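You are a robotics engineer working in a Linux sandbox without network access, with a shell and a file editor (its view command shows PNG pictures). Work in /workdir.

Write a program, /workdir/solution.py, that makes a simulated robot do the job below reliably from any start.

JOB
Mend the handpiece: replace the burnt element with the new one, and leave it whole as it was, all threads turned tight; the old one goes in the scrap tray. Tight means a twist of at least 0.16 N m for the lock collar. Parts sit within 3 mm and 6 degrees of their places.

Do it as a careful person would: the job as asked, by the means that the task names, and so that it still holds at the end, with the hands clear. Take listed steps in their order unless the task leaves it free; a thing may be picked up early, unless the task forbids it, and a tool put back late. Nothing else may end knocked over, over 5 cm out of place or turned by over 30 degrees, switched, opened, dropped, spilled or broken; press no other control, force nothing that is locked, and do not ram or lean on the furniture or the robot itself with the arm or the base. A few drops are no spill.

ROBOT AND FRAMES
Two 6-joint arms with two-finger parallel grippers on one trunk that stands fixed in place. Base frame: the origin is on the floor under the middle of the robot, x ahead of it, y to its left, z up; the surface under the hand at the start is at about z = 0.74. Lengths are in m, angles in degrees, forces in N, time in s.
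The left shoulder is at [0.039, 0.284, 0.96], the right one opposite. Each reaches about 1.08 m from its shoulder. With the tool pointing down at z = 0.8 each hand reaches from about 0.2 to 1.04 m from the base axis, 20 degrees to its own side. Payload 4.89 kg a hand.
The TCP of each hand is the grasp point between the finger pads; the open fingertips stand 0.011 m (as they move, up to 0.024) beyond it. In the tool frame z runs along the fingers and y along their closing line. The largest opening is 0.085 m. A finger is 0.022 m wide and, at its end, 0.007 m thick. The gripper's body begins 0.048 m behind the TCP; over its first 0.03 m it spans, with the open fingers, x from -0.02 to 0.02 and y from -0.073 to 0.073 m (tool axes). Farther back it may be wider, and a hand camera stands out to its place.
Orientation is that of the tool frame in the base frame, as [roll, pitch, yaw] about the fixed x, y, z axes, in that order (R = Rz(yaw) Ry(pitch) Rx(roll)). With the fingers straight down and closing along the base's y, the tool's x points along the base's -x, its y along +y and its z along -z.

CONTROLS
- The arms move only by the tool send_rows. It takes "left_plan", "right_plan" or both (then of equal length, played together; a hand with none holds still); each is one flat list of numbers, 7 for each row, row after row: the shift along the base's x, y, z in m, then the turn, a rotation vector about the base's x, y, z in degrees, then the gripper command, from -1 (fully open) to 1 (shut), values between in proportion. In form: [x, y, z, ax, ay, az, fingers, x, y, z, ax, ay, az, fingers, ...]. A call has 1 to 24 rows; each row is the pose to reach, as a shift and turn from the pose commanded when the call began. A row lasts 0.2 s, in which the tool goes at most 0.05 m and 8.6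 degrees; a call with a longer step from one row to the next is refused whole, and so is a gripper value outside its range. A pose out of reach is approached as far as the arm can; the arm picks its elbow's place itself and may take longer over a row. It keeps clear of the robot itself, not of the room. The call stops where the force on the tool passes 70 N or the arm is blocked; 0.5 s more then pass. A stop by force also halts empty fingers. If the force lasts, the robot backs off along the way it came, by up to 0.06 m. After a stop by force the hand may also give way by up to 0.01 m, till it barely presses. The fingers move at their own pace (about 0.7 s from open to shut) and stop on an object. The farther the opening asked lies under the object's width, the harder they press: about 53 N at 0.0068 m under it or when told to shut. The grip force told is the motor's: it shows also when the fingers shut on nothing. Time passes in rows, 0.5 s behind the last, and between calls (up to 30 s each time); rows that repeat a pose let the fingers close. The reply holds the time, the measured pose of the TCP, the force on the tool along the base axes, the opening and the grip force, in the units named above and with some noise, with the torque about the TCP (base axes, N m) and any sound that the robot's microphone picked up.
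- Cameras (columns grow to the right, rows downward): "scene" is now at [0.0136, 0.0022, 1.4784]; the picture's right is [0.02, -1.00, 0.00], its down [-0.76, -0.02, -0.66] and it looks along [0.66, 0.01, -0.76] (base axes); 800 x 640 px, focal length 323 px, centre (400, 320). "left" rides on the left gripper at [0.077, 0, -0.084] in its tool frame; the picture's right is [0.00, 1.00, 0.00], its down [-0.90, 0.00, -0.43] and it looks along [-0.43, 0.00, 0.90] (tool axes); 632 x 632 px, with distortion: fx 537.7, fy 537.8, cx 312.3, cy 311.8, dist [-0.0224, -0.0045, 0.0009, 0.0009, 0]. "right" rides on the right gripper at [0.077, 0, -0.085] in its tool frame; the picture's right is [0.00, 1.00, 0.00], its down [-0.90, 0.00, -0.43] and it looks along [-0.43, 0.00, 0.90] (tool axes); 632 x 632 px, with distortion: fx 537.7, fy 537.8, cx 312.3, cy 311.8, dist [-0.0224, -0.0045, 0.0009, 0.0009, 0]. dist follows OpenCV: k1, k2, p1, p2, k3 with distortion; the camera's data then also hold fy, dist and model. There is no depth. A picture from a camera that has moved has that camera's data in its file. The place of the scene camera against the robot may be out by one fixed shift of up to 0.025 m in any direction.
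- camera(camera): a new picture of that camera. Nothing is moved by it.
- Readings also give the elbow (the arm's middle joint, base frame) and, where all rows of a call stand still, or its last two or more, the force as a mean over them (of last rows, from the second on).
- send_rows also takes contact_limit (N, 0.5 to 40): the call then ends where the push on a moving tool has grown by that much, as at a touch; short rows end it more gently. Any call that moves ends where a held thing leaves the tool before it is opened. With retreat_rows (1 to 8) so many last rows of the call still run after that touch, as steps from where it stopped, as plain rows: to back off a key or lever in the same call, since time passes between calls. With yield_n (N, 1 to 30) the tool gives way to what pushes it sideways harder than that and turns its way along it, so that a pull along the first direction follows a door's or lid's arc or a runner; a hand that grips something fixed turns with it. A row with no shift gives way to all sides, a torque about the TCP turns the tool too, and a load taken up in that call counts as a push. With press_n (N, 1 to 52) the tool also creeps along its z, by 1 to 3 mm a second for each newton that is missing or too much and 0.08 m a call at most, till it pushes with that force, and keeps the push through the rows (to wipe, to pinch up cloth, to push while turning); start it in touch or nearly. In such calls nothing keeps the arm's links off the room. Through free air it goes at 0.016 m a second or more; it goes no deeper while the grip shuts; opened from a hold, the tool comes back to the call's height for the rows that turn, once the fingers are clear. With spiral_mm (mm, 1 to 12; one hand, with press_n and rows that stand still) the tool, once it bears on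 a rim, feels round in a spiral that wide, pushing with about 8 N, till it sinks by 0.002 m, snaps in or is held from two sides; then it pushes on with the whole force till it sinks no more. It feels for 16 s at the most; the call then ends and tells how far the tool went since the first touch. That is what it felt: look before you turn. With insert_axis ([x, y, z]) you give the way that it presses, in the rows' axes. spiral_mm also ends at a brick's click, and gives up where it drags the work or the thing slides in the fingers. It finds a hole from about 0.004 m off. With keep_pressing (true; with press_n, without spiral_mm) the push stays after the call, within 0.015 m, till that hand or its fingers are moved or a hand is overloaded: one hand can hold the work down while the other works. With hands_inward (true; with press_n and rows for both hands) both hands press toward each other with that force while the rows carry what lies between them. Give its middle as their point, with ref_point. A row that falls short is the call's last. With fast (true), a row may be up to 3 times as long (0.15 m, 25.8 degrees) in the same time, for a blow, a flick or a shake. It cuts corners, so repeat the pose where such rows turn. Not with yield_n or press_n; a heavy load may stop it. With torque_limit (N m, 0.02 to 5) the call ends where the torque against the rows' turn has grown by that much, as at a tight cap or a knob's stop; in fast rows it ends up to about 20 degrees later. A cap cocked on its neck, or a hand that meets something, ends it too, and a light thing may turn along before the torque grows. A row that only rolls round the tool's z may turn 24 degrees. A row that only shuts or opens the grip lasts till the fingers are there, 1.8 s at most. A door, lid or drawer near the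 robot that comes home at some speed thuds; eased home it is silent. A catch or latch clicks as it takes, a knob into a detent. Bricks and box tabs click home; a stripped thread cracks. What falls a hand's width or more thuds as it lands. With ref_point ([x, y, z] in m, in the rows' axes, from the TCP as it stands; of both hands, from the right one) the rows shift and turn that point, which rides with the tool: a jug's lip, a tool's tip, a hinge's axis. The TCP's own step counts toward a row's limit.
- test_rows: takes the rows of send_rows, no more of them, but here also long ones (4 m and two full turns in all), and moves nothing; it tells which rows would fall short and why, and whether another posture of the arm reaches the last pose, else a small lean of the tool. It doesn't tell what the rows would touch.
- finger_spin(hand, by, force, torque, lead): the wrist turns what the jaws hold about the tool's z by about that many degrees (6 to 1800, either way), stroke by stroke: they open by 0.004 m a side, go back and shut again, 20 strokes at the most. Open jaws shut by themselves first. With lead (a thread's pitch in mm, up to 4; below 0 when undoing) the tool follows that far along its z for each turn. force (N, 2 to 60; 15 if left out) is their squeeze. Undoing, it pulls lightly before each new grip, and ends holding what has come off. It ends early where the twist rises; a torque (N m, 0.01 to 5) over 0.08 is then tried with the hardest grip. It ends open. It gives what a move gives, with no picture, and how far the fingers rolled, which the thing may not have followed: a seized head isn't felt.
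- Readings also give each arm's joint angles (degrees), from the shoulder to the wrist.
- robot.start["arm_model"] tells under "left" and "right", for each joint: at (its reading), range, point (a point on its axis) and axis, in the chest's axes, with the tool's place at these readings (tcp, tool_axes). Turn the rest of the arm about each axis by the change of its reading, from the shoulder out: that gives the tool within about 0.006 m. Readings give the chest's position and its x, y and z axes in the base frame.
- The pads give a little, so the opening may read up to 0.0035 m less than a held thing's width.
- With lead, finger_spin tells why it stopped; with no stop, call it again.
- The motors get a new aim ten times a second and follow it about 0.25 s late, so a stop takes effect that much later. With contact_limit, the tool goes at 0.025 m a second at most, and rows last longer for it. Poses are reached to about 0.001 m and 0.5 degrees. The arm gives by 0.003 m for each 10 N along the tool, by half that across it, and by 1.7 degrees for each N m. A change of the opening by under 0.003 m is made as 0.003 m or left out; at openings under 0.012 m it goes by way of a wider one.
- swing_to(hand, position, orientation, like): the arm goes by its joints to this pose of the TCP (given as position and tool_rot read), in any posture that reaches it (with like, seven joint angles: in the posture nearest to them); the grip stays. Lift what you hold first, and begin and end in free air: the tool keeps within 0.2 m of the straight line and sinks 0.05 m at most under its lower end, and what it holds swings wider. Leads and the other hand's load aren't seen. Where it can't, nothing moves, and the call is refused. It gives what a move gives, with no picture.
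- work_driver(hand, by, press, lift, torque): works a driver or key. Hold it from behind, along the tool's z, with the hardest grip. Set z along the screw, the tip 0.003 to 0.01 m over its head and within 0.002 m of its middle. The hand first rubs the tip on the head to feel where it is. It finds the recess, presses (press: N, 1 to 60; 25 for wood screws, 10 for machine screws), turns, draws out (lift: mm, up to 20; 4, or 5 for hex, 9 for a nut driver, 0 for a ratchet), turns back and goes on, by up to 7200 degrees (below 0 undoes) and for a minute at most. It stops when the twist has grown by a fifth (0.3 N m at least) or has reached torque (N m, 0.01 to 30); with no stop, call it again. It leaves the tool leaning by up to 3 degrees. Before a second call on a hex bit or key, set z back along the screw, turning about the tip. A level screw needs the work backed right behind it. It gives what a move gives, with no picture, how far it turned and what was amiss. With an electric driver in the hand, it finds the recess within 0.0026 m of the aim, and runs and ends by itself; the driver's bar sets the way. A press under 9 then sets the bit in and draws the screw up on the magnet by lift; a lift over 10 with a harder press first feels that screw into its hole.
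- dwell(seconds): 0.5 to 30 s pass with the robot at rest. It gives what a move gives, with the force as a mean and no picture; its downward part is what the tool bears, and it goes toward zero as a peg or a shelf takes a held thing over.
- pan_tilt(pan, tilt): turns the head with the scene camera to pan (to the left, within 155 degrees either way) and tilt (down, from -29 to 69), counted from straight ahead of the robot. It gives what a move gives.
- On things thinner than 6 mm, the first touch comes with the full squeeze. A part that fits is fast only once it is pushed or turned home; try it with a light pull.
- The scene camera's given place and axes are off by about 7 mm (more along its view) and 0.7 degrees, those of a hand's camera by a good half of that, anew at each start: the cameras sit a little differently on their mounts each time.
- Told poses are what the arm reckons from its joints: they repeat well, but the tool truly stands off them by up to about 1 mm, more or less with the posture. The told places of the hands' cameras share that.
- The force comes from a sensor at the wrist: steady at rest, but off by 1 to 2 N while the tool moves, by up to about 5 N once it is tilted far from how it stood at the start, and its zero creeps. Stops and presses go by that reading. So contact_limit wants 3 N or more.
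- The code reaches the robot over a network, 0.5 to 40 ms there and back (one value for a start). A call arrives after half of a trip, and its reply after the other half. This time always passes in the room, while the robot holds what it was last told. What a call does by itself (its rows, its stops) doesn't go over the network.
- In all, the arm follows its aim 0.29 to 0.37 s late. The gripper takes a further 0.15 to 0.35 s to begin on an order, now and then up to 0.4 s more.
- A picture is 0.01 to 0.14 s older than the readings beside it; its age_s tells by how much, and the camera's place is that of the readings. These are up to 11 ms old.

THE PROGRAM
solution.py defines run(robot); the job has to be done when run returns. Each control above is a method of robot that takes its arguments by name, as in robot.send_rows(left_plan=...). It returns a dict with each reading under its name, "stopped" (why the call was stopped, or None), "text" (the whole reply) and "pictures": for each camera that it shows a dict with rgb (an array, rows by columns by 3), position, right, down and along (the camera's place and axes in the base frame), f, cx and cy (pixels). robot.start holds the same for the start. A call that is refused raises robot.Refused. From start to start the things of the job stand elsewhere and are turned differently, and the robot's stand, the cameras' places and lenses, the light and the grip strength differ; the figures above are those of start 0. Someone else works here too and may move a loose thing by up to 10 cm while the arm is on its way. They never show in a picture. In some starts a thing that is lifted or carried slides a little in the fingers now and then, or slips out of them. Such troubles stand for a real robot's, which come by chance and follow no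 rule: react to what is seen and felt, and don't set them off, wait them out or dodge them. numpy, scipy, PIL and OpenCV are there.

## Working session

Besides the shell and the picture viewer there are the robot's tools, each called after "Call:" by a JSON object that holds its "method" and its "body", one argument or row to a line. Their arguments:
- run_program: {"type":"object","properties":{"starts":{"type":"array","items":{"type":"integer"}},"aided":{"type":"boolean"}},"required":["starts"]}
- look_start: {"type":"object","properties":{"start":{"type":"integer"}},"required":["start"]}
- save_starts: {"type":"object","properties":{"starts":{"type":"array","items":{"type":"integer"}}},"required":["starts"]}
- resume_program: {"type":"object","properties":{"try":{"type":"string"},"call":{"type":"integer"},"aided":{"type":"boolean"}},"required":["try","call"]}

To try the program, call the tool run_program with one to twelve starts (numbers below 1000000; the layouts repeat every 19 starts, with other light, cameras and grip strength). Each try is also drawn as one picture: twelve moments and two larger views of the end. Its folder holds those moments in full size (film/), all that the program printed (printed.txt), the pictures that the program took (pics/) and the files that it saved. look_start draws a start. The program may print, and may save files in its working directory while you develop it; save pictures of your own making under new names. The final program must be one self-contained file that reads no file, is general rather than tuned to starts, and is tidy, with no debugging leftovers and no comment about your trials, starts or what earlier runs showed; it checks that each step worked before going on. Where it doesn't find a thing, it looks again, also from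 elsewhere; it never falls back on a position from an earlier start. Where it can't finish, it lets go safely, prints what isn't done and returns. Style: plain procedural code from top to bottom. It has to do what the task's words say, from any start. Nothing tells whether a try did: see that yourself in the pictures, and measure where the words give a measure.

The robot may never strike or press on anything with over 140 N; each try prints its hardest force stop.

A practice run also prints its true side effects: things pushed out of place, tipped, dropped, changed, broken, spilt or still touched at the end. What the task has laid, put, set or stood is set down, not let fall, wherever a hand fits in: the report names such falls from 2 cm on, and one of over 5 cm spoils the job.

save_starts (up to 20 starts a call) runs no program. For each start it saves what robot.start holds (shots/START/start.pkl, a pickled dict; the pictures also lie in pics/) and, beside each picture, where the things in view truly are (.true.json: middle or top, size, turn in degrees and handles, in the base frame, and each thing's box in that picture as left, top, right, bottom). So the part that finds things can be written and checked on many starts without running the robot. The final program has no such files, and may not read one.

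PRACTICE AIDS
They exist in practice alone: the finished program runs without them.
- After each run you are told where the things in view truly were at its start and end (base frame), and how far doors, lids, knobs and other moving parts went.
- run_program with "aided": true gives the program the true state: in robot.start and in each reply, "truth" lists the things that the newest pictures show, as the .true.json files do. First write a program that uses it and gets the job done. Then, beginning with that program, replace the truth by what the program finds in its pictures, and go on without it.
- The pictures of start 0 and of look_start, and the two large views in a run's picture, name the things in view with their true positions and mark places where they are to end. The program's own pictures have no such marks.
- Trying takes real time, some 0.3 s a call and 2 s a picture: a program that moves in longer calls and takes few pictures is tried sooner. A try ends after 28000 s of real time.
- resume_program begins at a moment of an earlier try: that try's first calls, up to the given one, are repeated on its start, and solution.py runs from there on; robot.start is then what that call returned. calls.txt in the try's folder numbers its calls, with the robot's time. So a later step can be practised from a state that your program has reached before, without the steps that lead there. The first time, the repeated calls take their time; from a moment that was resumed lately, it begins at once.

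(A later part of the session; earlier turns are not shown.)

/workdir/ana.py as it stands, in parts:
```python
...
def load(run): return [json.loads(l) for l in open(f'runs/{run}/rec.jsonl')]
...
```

View /workdir/runs/039_start205/film.png

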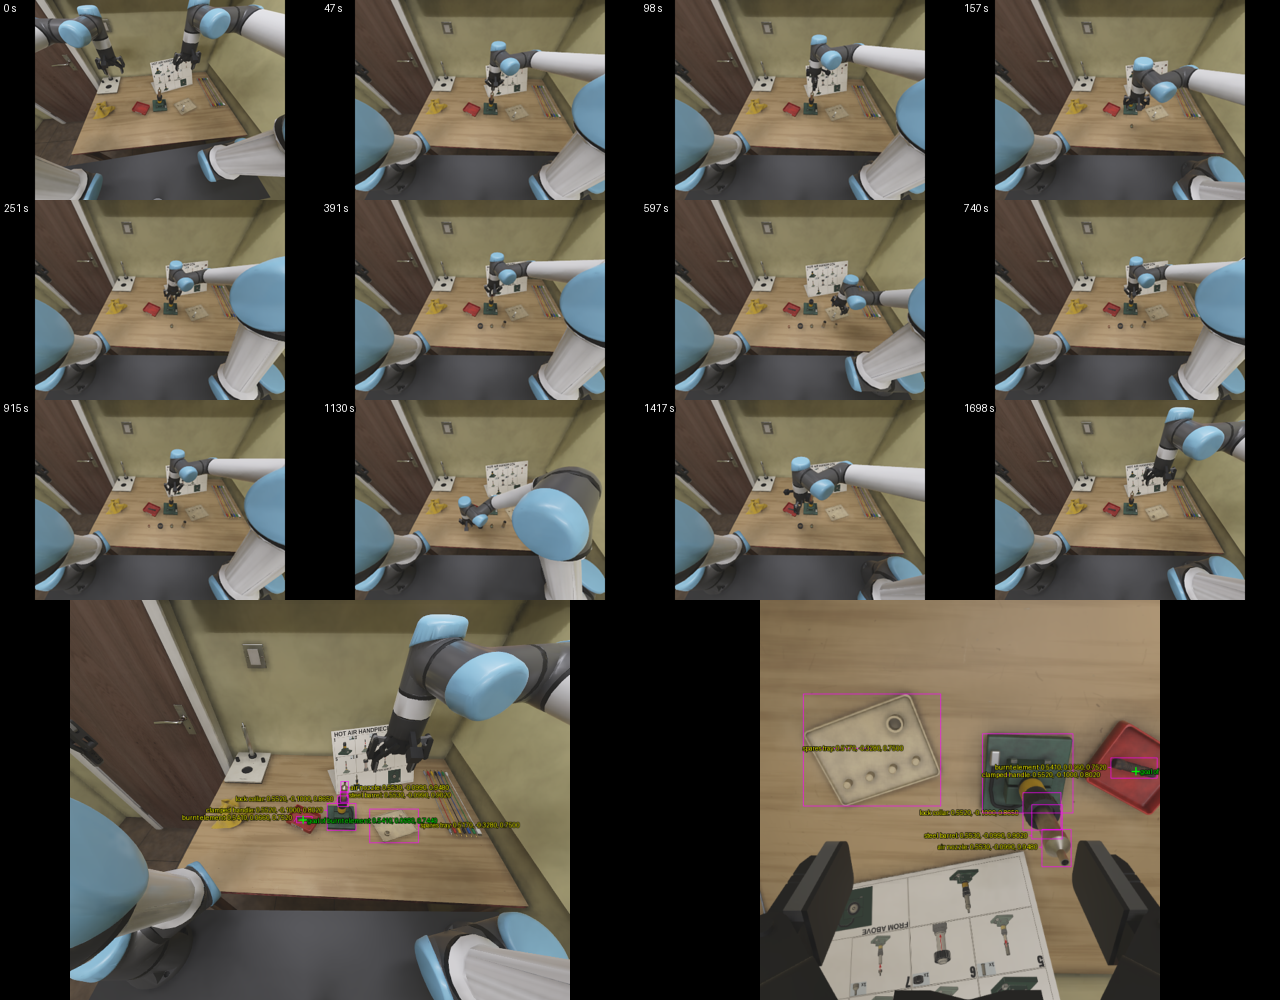

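```bash
cd /workdir && cat > inner.py <<'E'
import glob,json,cv2,sys,numpy as np
ims=[]
for run in sorted(glob.glob(sys.argv[1])):
    fs=sorted(glob.glob(run+'/pics/*_right.png'),key=lambda f:int(f.split('/')[-1].split('_')[0]))
    f=[f for f in fs if 1.055<json.load(open(f[:-4]+'.json'))['position'][2]<1.066][-1]
    im=cv2.imread(f)[::-1,::-1][230:560,190:450].copy(); cv2.putText(im,run[-3:]+' '+f.split('/')[-1][:3],(5,320),0,0.6,(255,255,0),2); ims.append(im)
cv2.imwrite('v/a.png',np.vstack([np.hstack(ims[i:i+6]) for i in range(0,len(ims),6)]))
E
python inner.py 'runs/039_*'; cat > seq.py <<'E'
import glob,json,sys
for run in sys.argv[1:]:
    fs=sorted(glob.glob('runs/'+run+'/pics/*_right.json'),key=lambda f:int(f.split('/')[-1].split('_')[0]))
    print(run,' '.join(f"{int(f.split('/')[-1].split('_')[0])}:{int(json.load(open(f))['position'][2]*1e3)-825}" for f in fs[16:]))
E
python seq.py 039_start201 039_start204 039_start205 039_start207 039_start210
```

```text
039_start201 91:277 97:277 135:249 140:249 223:249 228:249 254:349 257:350 261:349 264:309 267:309 270:309 274:115 281:114 286:114 292:235 297:234 327:233 332:233 361:349 364:350 367:350 370:309 373:309 376:309 381:233 386:233 419:350 422:349 425:350 428:309 431:310 434:309 438:173 443:173 449:114 455:113 460:114 472:205 494:233 499:233 504:114 510:114 516:114 527:251 539:232 544:233 549:114 555:114 560:114 572:244 588:235 593:235 598:114 604:113 609:114 622:268 640:250 645:248 650:114 656:114 661:113 673:266 729:249 735:249 740:249 745:249 750:114 757:114 762:113 773:260 801:277 806:277 810:350 813:350 816:349 819:310 822:310 825:309
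039_start204 91:278 97:277 134:249 140:250 223:249 228:249 259:236 264:236 294:233 300:233 330:350 333:350 336:349 339:309 342:309 345:310 349:233 355:234 388:350 391:350 394:350 397:309 400:309 403:309 407:173 412:174 418:115 424:114 429:114 441:206 463:233 468:233 473:114 479:114 485:114 496:251 508:233 513:233 518:115 524:115 530:114 541:244 557:235 562:235 567:114 573:114 579:114 591:268 615:249 620:249 625:114 631:114 637:114 648:266 703:249 708:250 714:250 719:249 724:114 730:114 735:115 747:349 750:350 754:350 757:310 760:309 763:309 767:114 773:114 778:114 784:249 789:249 794:114 800:114 805:114 816:259 843:278 848:277 852:350 855:350 858:350 861:310 864:309 867:309
039_start205 91:277 97:276 134:248 140:249 222:249 228:248 259:235 264:235 293:233 298:233 329:349 332:349 335:349 338:308 341:309 344:310 348:233 354:232 386:349 389:350 392:349 395:309 398:309 401:308 405:173 410:173 416:113 422:114 427:114 439:204 461:233 466:233 471:114 477:113 483:114 494:251 506:233 511:233 516:114 522:114 528:113 539:244 555:349 558:349 561:349 564:308 567:309 570:308 574:235 579:235 607:232 612:233 650:233 655:232 660:114 667:113 672:114 683:250 695:232 700:233 705:114 711:114 716:113 729:349 732:349 735:349 738:309 741:309 744:309 748:113 754:113 759:114 765:233 770:232 775:114 781:113 786:114 797:244 814:234 819:234 824:114 830:114 835:114 848:268 865:249 870:248 875:114 882:113 887:114 898:265 952:249 957:248 963:248 968:248 973:114 979:114 984:113 995:258 1023:276 1028:277 1032:349 1035:350 1038:349 1041:309 1044:309 1047:309
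039_start207 91:113 98:114 104:114 111:277 116:277 152:250 158:249 240:249 246:249 277:236 282:235 312:234 317:233 346:350 349:350 352:350 355:309 358:309 361:309 365:233 371:233 402:350 406:349 409:349 412:310 415:309 418:309 422:173 427:173 432:113 439:115 444:114 455:205 479:233 484:234 489:114 495:114 500:114 515:350 518:349 521:350 524:309 527:310 530:309 534:114 541:114 546:114 559:233 564:233 569:114 575:114 580:114 605:114 612:114 617:114 628:251 640:233 645:233 650:114 656:114 661:115 674:350 677:349 680:350 683:309 686:310 689:309 693:114 699:114 704:114 710:233 715:233 720:115 726:114 731:114 743:243 759:234 764:235 769:114 775:114 781:114 793:268 814:249 819:249 824:114 830:113 836:115 847:265 903:249 909:249 914:249 919:249 924:114 930:114 935:114 946:259 971:277 976:277 980:350 983:350 986:351 989:309 992:309 995:309
039_start210 91:277 97:277 136:249 141:249 224:249 230:249 255:350 258:350 261:350 264:309 267:309 270:309 275:113 281:114 287:114 292:234 297:235 326:233 332:233 361:350 364:350 367:350 370:309 373:309 376:309 380:233 386:233 419:349 422:349 425:350 428:309 431:309 434:309 438:173 443:173 448:114 455:114 460:114 472:205 494:233 499:233 504:113 510:114 515:114 527:251 539:233 544:233 549:114 555:114 560:114 572:243 589:235 594:235 599:114 605:114 610:114 623:268 641:249 646:249 651:114 657:114 662:114 674:265 735:249 740:249 745:249 750:248 755:114 761:114 767:114 778:260 808:277 814:277 818:350 821:349 824:350 827:309 830:309 833:309
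```

View /workdir/v/a.png

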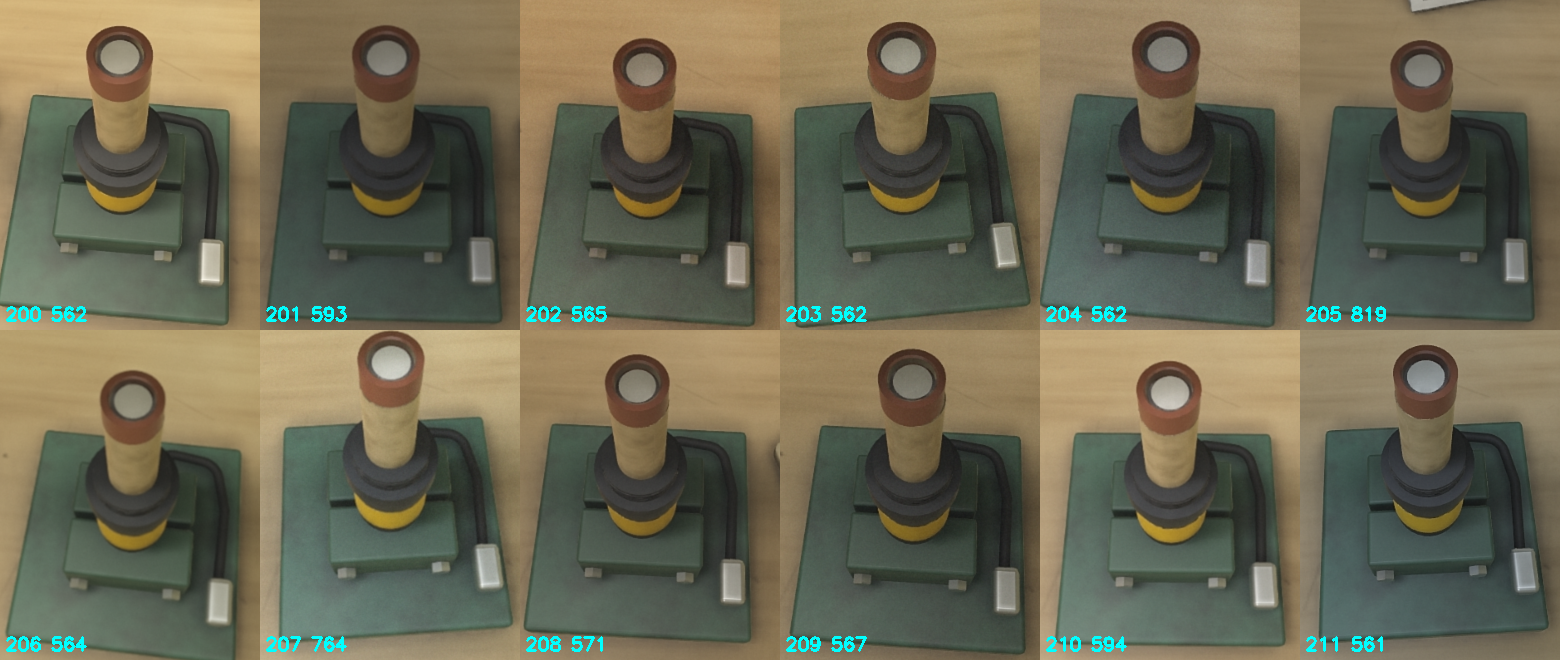

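```bash
cd /workdir && cat > pv.py <<'E'
import cv2,sys,numpy as np
ims=[]
for a in sys.argv[2:]:
    s,n=a.split(':')
    im=cv2.resize(cv2.imread(f'runs/{sys.argv[1]}_start{s}/pics/{int(n):03d}_right.png')[::-1,::-1],(330,330)); cv2.putText(im,a,(5,320),0,0.6,(255,255,0),2); ims.append(im)
while len(ims)%4: ims.append(ims[0]*0)
cv2.imwrite('v/a.png',np.vstack([np.hstack(ims[i:i+4]) for i in range(0,len(ims),4)]))
E
python pv.py 039 201:257 201:286 210:258 210:287 204:735 204:750 207:500 207:518 207:661 207:677 205:716 205:732 205:511 205:539 205:574 205:579; sed -n 228,254p runs/039_start201/calls.txt | awk '{printf "%s:%s %s | ",$1,$2,substr($4,1,4)}'; echo; sed -n 230,255p runs/039_start210/calls.txt | awk '{printf "%s:%s %s | ",$1,$2,substr($4,1,4)}'; echo; sed -n 500,515p runs/039_start207/calls.txt | awk '{printf "%s:%s %s | ",$1,$2,substr($4,1,4)}'; echo; sed -n 539,555p runs/039_start205/calls.txt | awk '{printf "%s:%s %s | ",$1,$2,substr($4,1,4)}'
```

```text
228:372.8 test | 229:374.9 send | 230:374.9 came | 231:375.0 test | 232:377.1 send | 233:377.1 came | 234:379.4 test | 235:383.5 send | 236:385.4 send | 237:385.4 came | 238:385.5 test | 239:387.4 send | 240:392.3 send | 241:395.0 send | 242:396.9 send | 243:397.0 came | 244:397.0 test | 245:398.9 send | 246:402.6 send | 247:404.5 send | 248:404.6 came | 249:410.7 test | 250:412.6 send | 251:415.9 send | 252:417.0 send | 253:417.1 came | 254:417.1 test | 
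230:366.7 came | 231:366.8 test | 232:368.9 send | 233:368.9 came | 234:371.1 test | 235:375.2 send | 236:377.1 send | 237:377.1 came | 238:377.1 test | 239:379.0 send | 240:383.9 send | 241:386.6 send | 242:388.5 send | 243:388.5 came | 244:388.5 test | 245:390.4 send | 246:394.1 send | 247:396.0 send | 248:396.0 came | 249:401.9 test | 250:403.8 send | 251:407.1 send | 252:408.2 send | 253:408.2 came | 254:408.2 test | 255:409.3 send | 
500:810.3 send | 501:813.2 send | 502:814.5 send | 503:814.5 test | 504:815.8 send | 505:819.1 send | 506:820.2 send | 507:820.2 came | 508:820.2 test | 509:821.3 send | 510:824.6 send | 511:825.7 send | 512:825.7 came | 513:826.2 test | 514:827.3 send | 515:831.2 send | 
539:877.0 send | 540:878.3 send | 541:878.5 test | 542:879.8 send | 543:883.3 send | 544:886.0 send | 545:891.4 send | 546:894.9 send | 547:897.1 send | 548:898.8 send | 549:898.8 test | 550:900.9 send | 551:904.2 send | 552:905.2 send | 553:905.2 came | 554:905.3 test | 555:906.4 send | 
```

View /workdir/v/a.png

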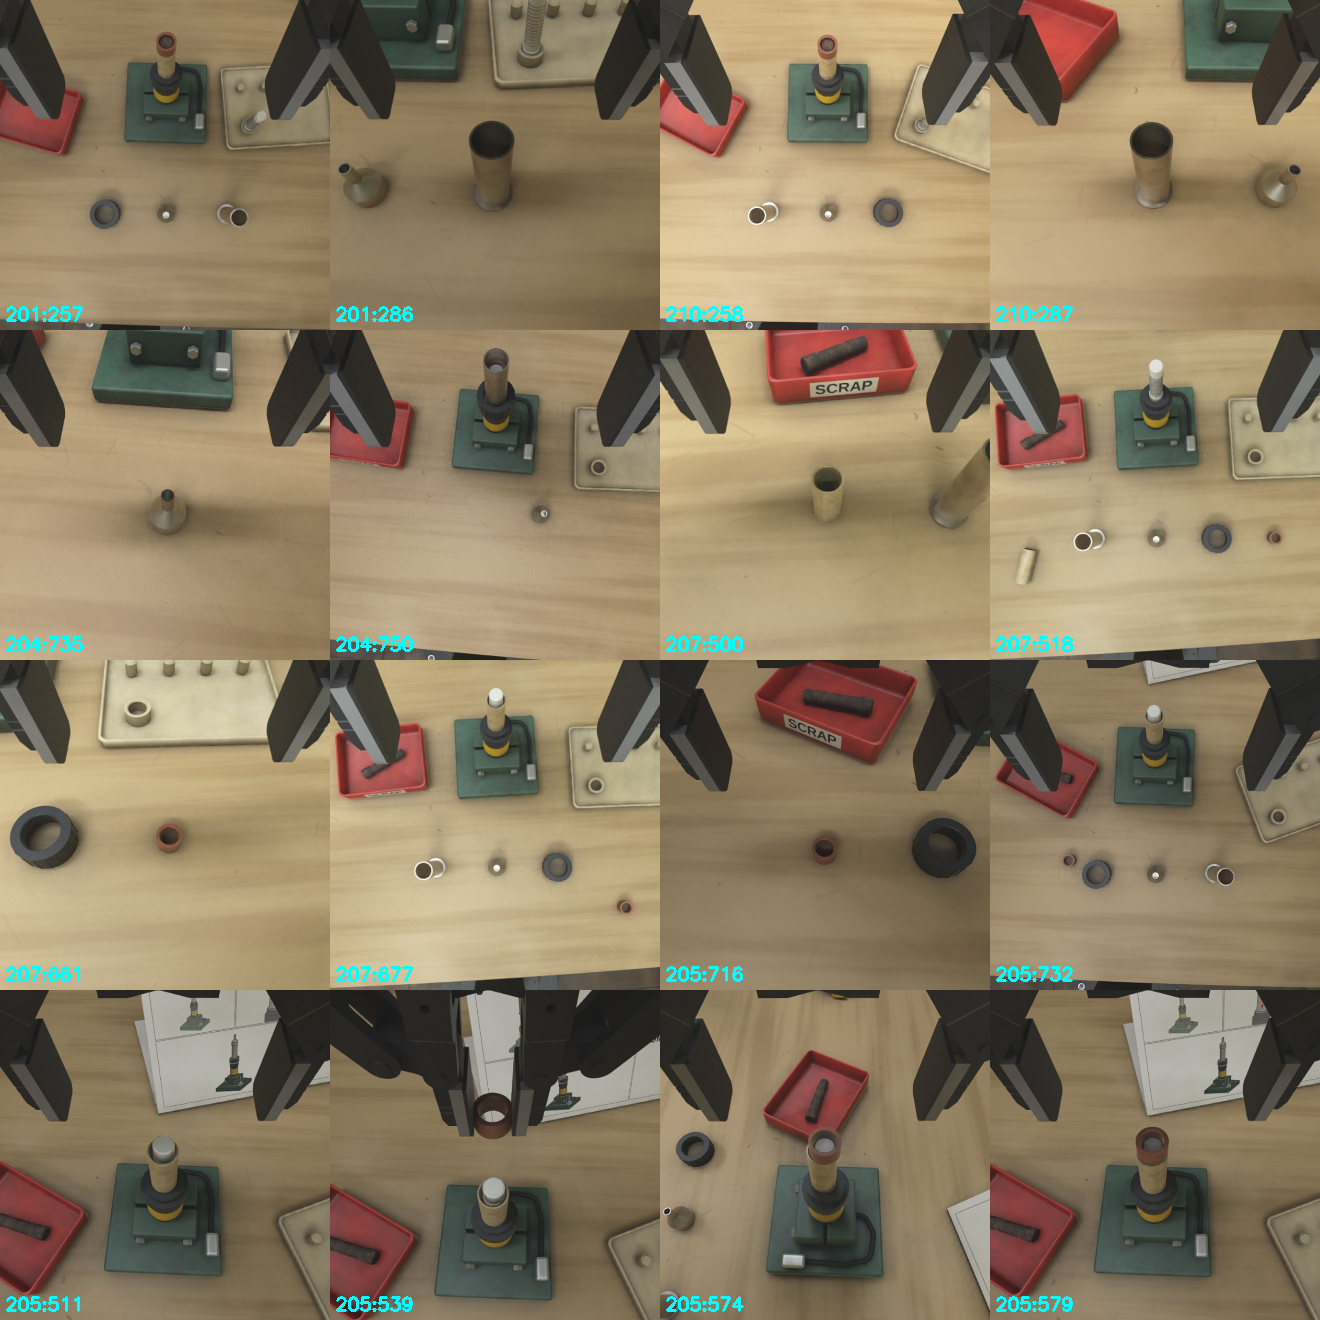

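```bash
cd /workdir && sed -n 196,219p runs/039_start201/calls.txt | awk '{printf "%s:%s %s | ",$1,$2,substr($4,1,4)}'; echo; sed -n 196,219p runs/039_start210/calls.txt | awk '{printf "%s:%s %s | ",$1,$2,substr($4,1,4)}'; echo; sed -n 196,219p runs/039_start200/calls.txt | awk '{printf "%s:%s %s | ",$1,$2,substr($4,1,4)}'; echo; python ana.py 036_start39 276 285 barrel | cut -c1-230; grep -h 'set barrel' runs/03[367]_*/log.txt | awk '{printf "%s ",$4}'
```

```text
196:326.5 send | 197:327.6 send | 198:333.1 send | 199:334.4 send | 200:336.7 send | 201:339.0 send | 202:340.4 send | 203:341.7 send | 204:343.0 send | 205:344.3 send | 206:345.6 send | 207:346.9 send | 208:348.8 send | 209:351.1 send | 210:351.3 test | 211:352.7 send | 212:355.6 send | 213:358.2 send | 214:360.3 send | 215:362.8 send | 216:362.8 test | 217:365.9 send | 218:366.0 came | 219:366.0 test | 
196:322.9 send | 197:323.9 send | 198:325.0 send | 199:330.5 send | 200:331.8 send | 201:334.1 send | 202:336.6 send | 203:337.9 send | 204:339.2 send | 205:340.5 send | 206:341.8 send | 207:343.1 send | 208:344.4 send | 209:346.2 send | 210:348.5 send | 211:348.7 test | 212:350.0 send | 213:352.9 send | 214:355.0 send | 215:356.1 send | 216:356.1 test | 217:358.0 send | 218:358.0 came | 219:358.0 test | 
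196:313.1 send | 197:314.1 send | 198:315.1 send | 199:320.5 send | 200:321.8 send | 201:324.0 send | 202:326.2 send | 203:327.4 send | 204:328.6 send | 205:329.9 send | 206:331.1 send | 207:332.3 send | 208:333.5 send | 209:335.4 send | 210:337.6 send | 211:337.7 test | 212:339.0 send | 213:341.8 send | 214:344.6 send | 215:350.1 send | 216:353.4 send | 217:355.6 send | 218:357.2 send | 219:357.2 test | 
276 send_r r6(0.0,0.0,0.0|0) t422 [0.552,-0.1186,0.9187] [-180.0,0.1,179.7] F[0.4,0.8,-0.8] Tz-0.02 o22.9 g25  <barr [0.552,-0.119,0.909] y-91.0 t0>
277 send_r r8(0.0,0.0,66.5|0) t424 [0.5515,-0.1188,0.9857] [-180.0,0.1,179.7] F[0.4,0.4,-0.5] Tz-0.03 o22.9 g25  <barr [0.552,-0.119,0.951] y-89.0 t0>
278 test_r r18(-169.9,-80.1,-198.1|0) every row is in reach <barr [0.552,-0.119,0.951] y-89.0 t0>
279 send_r r3(0.0,0.0,22.9|0) t426 [0.5517,-0.1187,1.0087] [-180.0,0.1,179.7] F[0.1,0.7,-1.0] Tz-0.03 o22.9 g25  <barr [0.552,-0.119,0.974] y-89.0 t0>
280 send_r r11(-169.9,-80.2,-0.1|0) t429 [0.3818,-0.1987,1.0083] [179.8,-0.2,-179.8] F[0.3,0.0,-0.2] Tz-0.01 o22.9 g25  <barr [0.382,-0.199,0.973] y-88.0 t0>
281 send_r r11(-0.0,-0.1,-180.9|-0) t432 [0.3814,-0.1989,0.8275] [179.9,0.1,-179.8] F[-0.1,0.5,0.0] Tz-0.02 o22.9 g25  <barr [0.382,-0.199,0.793] y-88.0 t0> <plug [0.496,-0.586,0.745] y89.0 t90>
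282 send_r r24(0.0,0.0,-26.4|0) conta=3 t435 [0.3819,-0.1991,0.8126] [179.9,0.1,-179.8] F[0.5,0.7,1.1] Tz0.0 o22.9 g25 stopped in row 16: touch <barr [0.382,-0.199,0.778] y-88.0 t0> <plug [0.496,-0.586,0.745] y89.0 t90>
283 send_r r6(0.0,0.0,0.0|0) t438 [0.3819,-0.1991,0.8126] [179.9,0.1,-179.8] F[0.5,0.5,0.3] Tz0.0 o34.7 g0  <barr [0.382,-0.199,0.778] y-88.0 t0> <plug [0.496,-0.586,0.745] y89.0 t90>
284 send_r r5(0.0,0.0,50.0|0) t439 [0.3818,-0.1991,0.8629] [179.9,0.2,-179.8] F[0.4,0.4,-0.4] Tz-0.03 o34.7 g0  <barr [0.382,-0.199,0.778] y-88.0 t0> <plug [0.496,-0.586,0.745] y89.0 t90>
285 test_r r18(169.8,79.9,113.1|90) every row is in reach <barr [0.382,-0.199,0.778] y-88.0 t0> <plug [0.496,-0.586,0.745] y89.0 t90>
0.908 0.075 0.942 -0.025 0.896 -0.3 0.902 -0.2 0.816 -0.026 0.885 0.05 0.906 -0.224 0.92 25.1 0.93 0.0 0.924 0.075 0.846 0.1 0.858 -0.075 0.838 -0.025 -0.871 -0.973 0.088 0.918 0.0 2.675 0.987 0.861 0.075 0.915 -0.675 0.589 0.89 -0.2 0.929 0.546 
```

Call:
{"method": "run_program", "body": {
  "starts": [212,213,214,215,216,217,218,219,220,221,222,223]
}}

```text
start 212: the program ran to its end; ended at 1338 s after 813 calls; force stops 0; side effects: none; picture: runs/040_start212/film.png
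truly, at the start (base frame, m): steel barrel middle [0.582, -0.091, 0.902], turned -84.0 degrees; new element middle [0.567, -0.248, 0.779], turned -114.0 degrees; lock collar middle [0.582, -0.091, 0.865], turned -84.0 degrees; air nozzle middle [0.582, -0.091, 0.948], turned -84.0 degrees; scrap tray top [0.57, 0.11, 0.744], turned -86.0 degrees; scrap tray middle [0.57, 0.11, 0.754], turned -86.0 degrees
truly, at the end (base frame, m): steel barrel middle [0.582, -0.091, 0.902], turned -84.0 degrees; lock collar middle [0.582, -0.091, 0.865], turned 41.0 degrees; air nozzle middle [0.582, -0.091, 0.948], turned -84.0 degrees; burnt element middle [0.562, 0.111, 0.751], turned -14.0 degrees; scrap tray top [0.57, 0.11, 0.744], turned -86.0 degrees; clamped handle middle [0.582, -0.091, 0.802], turned -84.0 degrees; spares tray middle [0.576, -0.306, 0.75], turned -114.0 degrees
Trouble: the ring is not in the fingers.
The handpiece is mended.

start 213: the program did not end by itself; ended at 850 s after 518 calls; force stops 0; side effects: none; picture: runs/040_start213/film.png
truly, at the start (base frame, m): steel barrel middle [0.566, -0.125, 0.902], turned -89.0 degrees; new element middle [0.563, -0.286, 0.779], turned -105.0 degrees; lock collar middle [0.566, -0.125, 0.865], turned -89.0 degrees; air nozzle middle [0.566, -0.125, 0.948], turned -89.0 degrees; scrap tray top [0.546, 0.088, 0.744], turned -104.0 degrees; scrap tray middle [0.546, 0.088, 0.754], turned -104.0 degrees
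truly, at the end (base frame, m): mica sleeve middle [0.566, -0.124, 0.889], turned -90.0 degrees; guide ring middle [0.455, 0.123, 0.746], turned -92.0 degrees; steel barrel middle [0.396, -0.217, 0.778], turned -89.0 degrees; new element middle [0.566, -0.125, 0.889], turned -105.0 degrees; lock collar middle [0.396, -0.035, 0.749], turned 31.0 degrees; air nozzle middle [0.396, -0.125, 0.76], turned -89.0 degrees; burnt element middle [0.54, 0.091, 0.752], turned -30.0 degrees; scrap tray top [0.546, 0.088, 0.744], turned -104.0 degrees; scrap tray middle [0.546, 0.088, 0.754], turned -104.0 degrees; clamped handle middle [0.566, -0.125, 0.802], turned -89.0 degrees; screen cloth middle [0.563, 0.376, 0.761], its own corners [[0.666, 0.386, 0.746], [0.627, 0.404, 0.741], [0.477, 0.442, 0.741], [0.579, 0.272, 0.747]], 24% lying open
Trouble: the ring is not in the fingers.

start 214: the program ran to its end; ended at 1425 s after 812 calls; force stops 0; side effects: none; picture: runs/040_start214/film.png
truly, at the start (base frame, m): steel barrel middle [0.563, -0.035, 0.902], turned -86.0 degrees; new element middle [0.529, -0.198, 0.779], turned -68.0 degrees; lock collar middle [0.563, -0.035, 0.865], turned -86.0 degrees; air nozzle middle [0.563, -0.035, 0.948], turned -86.0 degrees; scrap tray top [0.564, 0.185, 0.744], turned -88.0 degrees; clamped handle middle [0.563, -0.035, 0.802], turned -86.0 degrees; scrap tray middle [0.564, 0.185, 0.754], turned -88.0 degrees; spares tray middle [0.578, -0.233, 0.75], turned -68.0 degrees
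truly, at the end (base frame, m): steel barrel middle [0.563, -0.035, 0.902], turned -86.0 degrees; lock collar middle [0.563, -0.035, 0.865], turned 36.0 degrees; air nozzle middle [0.564, -0.034, 0.949], turned -86.0 degrees; burnt element middle [0.569, 0.187, 0.751], turned -165.0 degrees; scrap tray top [0.564, 0.185, 0.744], turned -88.0 degrees; clamped handle middle [0.563, -0.035, 0.802], turned -86.0 degrees; spares tray middle [0.578, -0.233, 0.75], turned -68.0 degrees
Trouble: the ring is not in the fingers.
The handpiece is mended.

start 215: the program ran to its end; ended at 1245 s after 736 calls; force stops 0; side effects: none; picture: runs/040_start215/film.png
truly, at the start (base frame, m): steel barrel middle [0.571, -0.108, 0.902], turned -95.0 degrees; new element middle [0.566, -0.277, 0.779], turned -125.0 degrees; lock collar middle [0.571, -0.108, 0.865], turned -95.0 degrees; air nozzle middle [0.571, -0.108, 0.948], turned -95.0 degrees; scrap tray top [0.562, 0.092, 0.744], turned -107.0 degrees; spares tray middle [0.563, -0.337, 0.75], turned -125.0 degrees; clamped handle middle [0.571, -0.108, 0.802], turned -95.0 degrees
truly, at the end (base frame, m): steel barrel middle [0.572, -0.109, 0.902], turned -95.0 degrees; lock collar middle [0.571, -0.108, 0.865], turned 30.0 degrees; air nozzle middle [0.572, -0.109, 0.948], turned -96.0 degrees; burnt element middle [0.561, 0.092, 0.752], turned -30.0 degrees; scrap tray top [0.562, 0.092, 0.744], turned -107.0 degrees; clamped handle middle [0.571, -0.108, 0.802], turned -95.0 degrees; spares tray middle [0.563, -0.337, 0.75], turned -125.0 degrees
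The handpiece is mended.

start 216: the program ran to its end; ended at 1471 s after 804 calls; force stops 0; side effects: none; picture: runs/040_start216/film.png
truly, at the start (base frame, m): steel barrel middle [0.571, -0.133, 0.902], turned -87.0 degrees; new element middle [0.561, -0.291, 0.779], turned -74.0 degrees; lock collar middle [0.571, -0.133, 0.865], turned -87.0 degrees; air nozzle middle [0.571, -0.133, 0.948], turned -87.0 degrees; scrap tray top [0.558, 0.05, 0.744], turned -91.0 degrees; spares tray middle [0.606, -0.331, 0.75], turned -74.0 degrees; handpiece leaflet middle [0.891, -0.319, 0.873], turned -91.0 degrees; scrap tray middle [0.558, 0.05, 0.754], turned -91.0 degrees; grey barrel plug middle [0.542, -0.602, 0.745], turned 93.0 degrees; clamped handle middle [0.571, -0.133, 0.802], turned -87.0 degrees; red banana plug middle [0.539, -0.622, 0.745], turned 93.0 degrees
truly, at the end (base frame, m): steel barrel middle [0.571, -0.132, 0.902], turned -87.0 degrees; lock collar middle [0.571, -0.133, 0.865], turned 35.0 degrees; air nozzle middle [0.571, -0.132, 0.948], turned -88.0 degrees; burnt element middle [0.55, 0.052, 0.751], turned -14.0 degrees; scrap tray top [0.558, 0.05, 0.744], turned -91.0 degrees; clamped handle middle [0.571, -0.133, 0.802], turned -88.0 degrees; spares tray middle [0.606, -0.331, 0.75], turned -74.0 degrees
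Trouble: the new element sits askew in the fingers.
The handpiece is mended.

start 217: the program ran to its end; ended at 1367 s after 831 calls; force stops 0; side effects: none; picture: runs/040_start217/film.png
truly, at the start (base frame, m): steel barrel middle [0.601, 0.062, 0.902], turned -83.0 degrees; new element middle [0.586, -0.112, 0.779], turned -107.0 degrees; lock collar middle [0.601, 0.062, 0.865], turned -83.0 degrees; air nozzle middle [0.601, 0.062, 0.948], turned -83.0 degrees; scrap tray top [0.577, 0.237, 0.744], turned -99.0 degrees; spares tray middle [0.603, -0.169, 0.75], turned -107.0 degrees; clamped handle middle [0.601, 0.062, 0.802], turned -83.0 degrees; screen cloth middle [0.548, 0.56, 0.761], its own corners [[0.649, 0.58, 0.746], [0.608, 0.594, 0.741], [0.455, 0.617, 0.741], [0.574, 0.458, 0.747]], 24% lying open
truly, at the end (base frame, m): steel barrel middle [0.601, 0.063, 0.902], turned -82.0 degrees; lock collar middle [0.601, 0.062, 0.865], turned 46.0 degrees; air nozzle middle [0.601, 0.063, 0.948], turned -83.0 degrees; burnt element middle [0.581, 0.242, 0.752], turned -135.0 degrees; scrap tray top [0.577, 0.238, 0.744], turned -99.0 degrees; clamped handle middle [0.601, 0.062, 0.802], turned -83.0 degrees; spares tray middle [0.603, -0.169, 0.75], turned -107.0 degrees
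Trouble: the ring is not in the fingers.
The handpiece is mended.

start 218: the program ran to its end; ended at 1427 s after 819 calls; force stops 0; side effects: none; picture: runs/040_start218/film.png
truly, at the start (base frame, m): steel barrel middle [0.558, -0.015, 0.902], turned -93.0 degrees; new element middle [0.504, -0.184, 0.779], turned -103.0 degrees; lock collar middle [0.558, -0.015, 0.865], turned -93.0 degrees; air nozzle middle [0.558, -0.015, 0.948], turned -93.0 degrees; scrap tray top [0.583, 0.201, 0.744], turned -108.0 degrees; clamped handle middle [0.558, -0.015, 0.802], turned -93.0 degrees; spares tray middle [0.523, -0.24, 0.75], turned -103.0 degrees; scrap tray middle [0.583, 0.201, 0.754], turned -108.0 degrees
truly, at the end (base frame, m): steel barrel middle [0.558, -0.015, 0.902], turned -93.0 degrees; lock collar middle [0.558, -0.015, 0.865], turned 32.0 degrees; air nozzle middle [0.558, -0.015, 0.949], turned -90.0 degrees; burnt element middle [0.579, 0.202, 0.752], turned -180.0 degrees; scrap tray top [0.583, 0.201, 0.744], turned -108.0 degrees; clamped handle middle [0.558, -0.015, 0.802], turned -93.0 degrees; spares tray middle [0.523, -0.24, 0.75], turned -103.0 degrees
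Trouble: the nozzle is not in the fingers.
The handpiece is mended.

start 219: the program ran to its end; ended at 1314 s after 745 calls; force stops 0; side effects: none; picture: runs/040_start219/film.png
truly, at the start (base frame, m): steel barrel middle [0.576, -0.147, 0.902], turned -95.0 degrees; new element middle [0.52, -0.273, 0.779], turned -94.0 degrees; lock collar middle [0.576, -0.147, 0.865], turned -95.0 degrees; air nozzle middle [0.576, -0.147, 0.948], turned -95.0 degrees; scrap tray top [0.616, 0.013, 0.744], turned -116.0 degrees; handpiece leaflet middle [0.853, -0.375, 0.873], turned -87.0 degrees; spares tray middle [0.548, -0.325, 0.75], turned -94.0 degrees; grey barrel plug middle [0.489, -0.61, 0.745], turned 85.0 degrees; grey test lead middle [0.678, -0.625, 0.742]; red banana plug middle [0.484, -0.63, 0.745], turned 85.0 degrees; red test lead middle [0.677, -0.645, 0.742]; yellow banana plug middle [0.482, -0.649, 0.745], turned 85.0 degrees; yellow test lead middle [0.675, -0.665, 0.742]; black banana plug middle [0.481, -0.669, 0.745], turned 85.0 degrees; black test lead middle [0.674, -0.685, 0.742]
truly, at the end (base frame, m): steel barrel middle [0.576, -0.148, 0.902], turned -95.0 degrees; lock collar middle [0.576, -0.147, 0.865], turned 33.0 degrees; air nozzle middle [0.576, -0.148, 0.948], turned -94.0 degrees; burnt element middle [0.621, 0.012, 0.751], turned -14.0 degrees; scrap tray top [0.616, 0.013, 0.744], turned -116.0 degrees; clamped handle middle [0.576, -0.147, 0.802], turned -95.0 degrees; spares tray middle [0.548, -0.325, 0.75], turned -94.0 degrees
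The handpiece is mended.

start 220: the program ran to its end; ended at 1458 s after 864 calls; force stops 0; side effects: none; picture: runs/040_start220/film.png
truly, at the start (base frame, m): steel barrel middle [0.537, -0.101, 0.902], turned -92.0 degrees; new element middle [0.5, -0.227, 0.779], turned -86.0 degrees; lock collar middle [0.537, -0.101, 0.865], turned -92.0 degrees; air nozzle middle [0.537, -0.101, 0.948], turned -92.0 degrees; scrap tray top [0.518, 0.102, 0.744], turned -106.0 degrees; handpiece leaflet middle [0.824, -0.289, 0.873], turned -98.0 degrees; spares tray middle [0.535, -0.275, 0.75], turned -86.0 degrees; scrap tray middle [0.518, 0.102, 0.754], turned -106.0 degrees; grey test lead middle [0.663, -0.573, 0.742]; red test lead middle [0.663, -0.593, 0.742]; grey barrel plug middle [0.474, -0.568, 0.745], turned 88.0 degrees; yellow test lead middle [0.662, -0.613, 0.742]; red banana plug middle [0.469, -0.588, 0.745], turned 88.0 degrees
truly, at the end (base frame, m): steel barrel middle [0.537, -0.101, 0.902], turned -97.0 degrees; lock collar middle [0.537, -0.101, 0.865], turned 33.0 degrees; air nozzle middle [0.537, -0.101, 0.948], turned -91.0 degrees; burnt element middle [0.515, 0.103, 0.752], turned -30.0 degrees; scrap tray top [0.518, 0.102, 0.744], turned -106.0 degrees; clamped handle middle [0.537, -0.101, 0.802], turned -92.0 degrees; spares tray middle [0.535, -0.275, 0.75], turned -86.0 degrees
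Trouble: the new element sits askew in the fingers.
Trouble: the ring sits askew in the fingers.
The handpiece is mended.

start 221: the program ran to its end; ended at 1268 s after 741 calls; force stops 0; side effects: none; picture: runs/040_start221/film.png
truly, at the start (base frame, m): steel barrel middle [0.555, -0.096, 0.902], turned -94.0 degrees; new element middle [0.507, -0.273, 0.779], turned -64.0 degrees; lock collar middle [0.555, -0.096, 0.865], turned -94.0 degrees; air nozzle middle [0.555, -0.096, 0.948], turned -94.0 degrees; scrap tray top [0.556, 0.105, 0.744], turned -112.0 degrees; spares tray middle [0.558, -0.304, 0.75], turned -64.0 degrees; clamped handle middle [0.555, -0.096, 0.802], turned -94.0 degrees; handpiece leaflet middle [0.873, -0.317, 0.873], turned -99.0 degrees
truly, at the end (base frame, m): steel barrel middle [0.555, -0.096, 0.902], turned -94.0 degrees; new element middle [0.555, -0.096, 0.889], turned -61.0 degrees; lock collar middle [0.555, -0.096, 0.865], turned 29.0 degrees; air nozzle middle [0.555, -0.096, 0.948], turned -94.0 degrees; burnt element middle [0.556, 0.104, 0.752], turned -45.0 degrees; scrap tray top [0.556, 0.105, 0.744], turned -112.0 degrees; clamped handle middle [0.555, -0.096, 0.802], turned -94.0 degrees; spares tray middle [0.558, -0.304, 0.75], turned -64.0 degrees
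The handpiece is mended.

start 222: the program ran to its end; ended at 1714 s after 993 calls; force stops 0; side effects: none; picture: runs/040_start222/film.png
truly, at the start (base frame, m): steel barrel middle [0.614, -0.027, 0.902], turned -85.0 degrees; new element middle [0.579, -0.18, 0.779], turned -84.0 degrees; lock collar middle [0.614, -0.027, 0.865], turned -85.0 degrees; air nozzle middle [0.614, -0.027, 0.948], turned -85.0 degrees; scrap tray top [0.604, 0.145, 0.744], turned -75.0 degrees; spares tray middle [0.616, -0.226, 0.75], turned -84.0 degrees; screen cloth middle [0.573, 0.471, 0.761], its own corners [[0.674, 0.489, 0.746], [0.634, 0.504, 0.741], [0.482, 0.531, 0.741], [0.597, 0.369, 0.747]], 24% lying open; clamped handle middle [0.614, -0.027, 0.802], turned -85.0 degrees; scrap tray middle [0.604, 0.145, 0.754], turned -75.0 degrees
truly, at the end (base frame, m): steel barrel middle [0.614, -0.027, 0.902], turned -75.0 degrees; lock collar middle [0.614, -0.027, 0.865], turned 62.0 degrees; air nozzle middle [0.614, -0.027, 0.948], turned -85.0 degrees; burnt element middle [0.603, 0.146, 0.752], turned -149.0 degrees; scrap tray top [0.604, 0.145, 0.744], turned -75.0 degrees; clamped handle middle [0.614, -0.027, 0.802], turned -85.0 degrees; spares tray middle [0.616, -0.226, 0.75], turned -84.0 degrees
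Trouble: the sleeve is not in the fingers.
Trouble: the barrel is not in the fingers.
Trouble: the collar is not in the fingers.
The handpiece is mended.

start 223: the program ran to its end; ended at 1280 s after 742 calls; force stops 0; side effects: none; picture: runs/040_start223/film.png
truly, at the start (base frame, m): steel barrel middle [0.57, -0.052, 0.902], turned -95.0 degrees; new element middle [0.513, -0.207, 0.779], turned -92.0 degrees; lock collar middle [0.57, -0.052, 0.865], turned -95.0 degrees; air nozzle middle [0.57, -0.052, 0.948], turned -95.0 degrees; scrap tray top [0.57, 0.147, 0.744], turned -99.0 degrees; scrap tray middle [0.57, 0.147, 0.754], turned -99.0 degrees; clamped handle middle [0.57, -0.052, 0.802], turned -95.0 degrees
truly, at the end (base frame, m): steel barrel middle [0.57, -0.051, 0.902], turned -97.0 degrees; lock collar middle [0.57, -0.052, 0.865], turned 29.0 degrees; air nozzle middle [0.57, -0.051, 0.948], turned -96.0 degrees; burnt element middle [0.576, 0.148, 0.751], turned -1.0 degrees; scrap tray top [0.57, 0.147, 0.744], turned -99.0 degrees; clamped handle middle [0.57, -0.052, 0.802], turned -95.0 degrees; spares tray middle [0.543, -0.258, 0.75], turned -92.0 degrees
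The handpiece is mended.
```

```bash
cd /workdir; ls -la --time-style=full-iso runs/040_start213 runs/040_start222 | cut -c24-; cat runs/040_start213/printed.txt; tail -32 runs/040_start213/calls.txt | awk '{printf "%s:%s %s | ",$1,$2,substr($4,1,4)}'; echo; python seq.py 040_start213 | tr ' ' '\n' | tail -16 | tr '\n' ' '; ls -l --time-style=full-iso runs/040_start213/pics | tail -8 | cut -c24-; free -m; nproc
```

```text
ent    4096 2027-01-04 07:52:14.875601217 +0000 .
ent    4096 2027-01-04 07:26:53.507545612 +0000 ..
ent   11005 1970-01-01 00:00:00.000000000 +0000 calls.txt
ent    4096 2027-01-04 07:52:14.715601211 +0000 film
ent 1141445 1970-01-01 00:00:00.000000000 +0000 film.png
ent    4096 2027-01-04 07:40:58.390252468 +0000 pics
ent      41 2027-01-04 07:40:19.167575058 +0000 printed.txt
ent   68927 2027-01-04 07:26:51.105083871 +0000 solution.py



ent    4096 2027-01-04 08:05:46.995630899 +0000 .
ent    4096 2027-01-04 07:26:53.507545612 +0000 ..
ent   21681 1970-01-01 00:00:00.000000000 +0000 calls.txt
ent    4096 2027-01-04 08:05:46.851630894 +0000 film
ent 1202176 1970-01-01 00:00:00.000000000 +0000 film.png
ent   12288 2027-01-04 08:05:05.081555059 +0000 pics
ent     154 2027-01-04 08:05:11.944893020 +0000 printed.txt
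ent   68927 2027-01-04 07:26:18.148952475 +0000 solution.py
Trouble: the ring is not in the fingers.
487:812.0 send | 488:812.0 came | 489:812.1 test | 490:814.4 send | 491:814.4 came | 492:814.4 test | 493:816.7 send | 494:816.7 came | 495:816.8 test | 496:818.7 send | 497:818.7 came | 498:818.7 test | 499:820.8 send | 500:820.8 came | 501:820.9 test | 502:822.9 send | 503:823.0 came | 504:825.6 test | 505:829.5 send | 506:831.4 send | 507:831.4 came | 508:831.4 test | 509:833.3 send | 510:838.2 send | 511:840.9 send | 512:842.8 send | 513:842.8 came | 514:842.8 test | 515:844.7 send | 516:848.4 send | 517:850.3 send | 518:850.3 came | 
483:115 494:251 506:234 511:233 516:114 523:114 528:114 540:350 543:350 546:350 549:310 553:310 556:310 560:114 566:114 571:114 t    273 1970-01-01 00:00:00.000000000 +0000 556_right.json
t 491939 1970-01-01 00:00:00.000000000 +0000 556_right.png
t    280 1970-01-01 00:00:00.000000000 +0000 560_right.json
t 483344 1970-01-01 00:00:00.000000000 +0000 560_right.png
t    280 1970-01-01 00:00:00.000000000 +0000 566_right.json
t 482845 1970-01-01 00:00:00.000000000 +0000 566_right.png
t    273 1970-01-01 00:00:00.000000000 +0000 571_right.json
t 484347 1970-01-01 00:00:00.000000000 +0000 571_right.png
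               total        used        free      shared  buff/cache   available
Mem:            3984         347        3508          13         367        3636
Swap:              0           0           0
2
```

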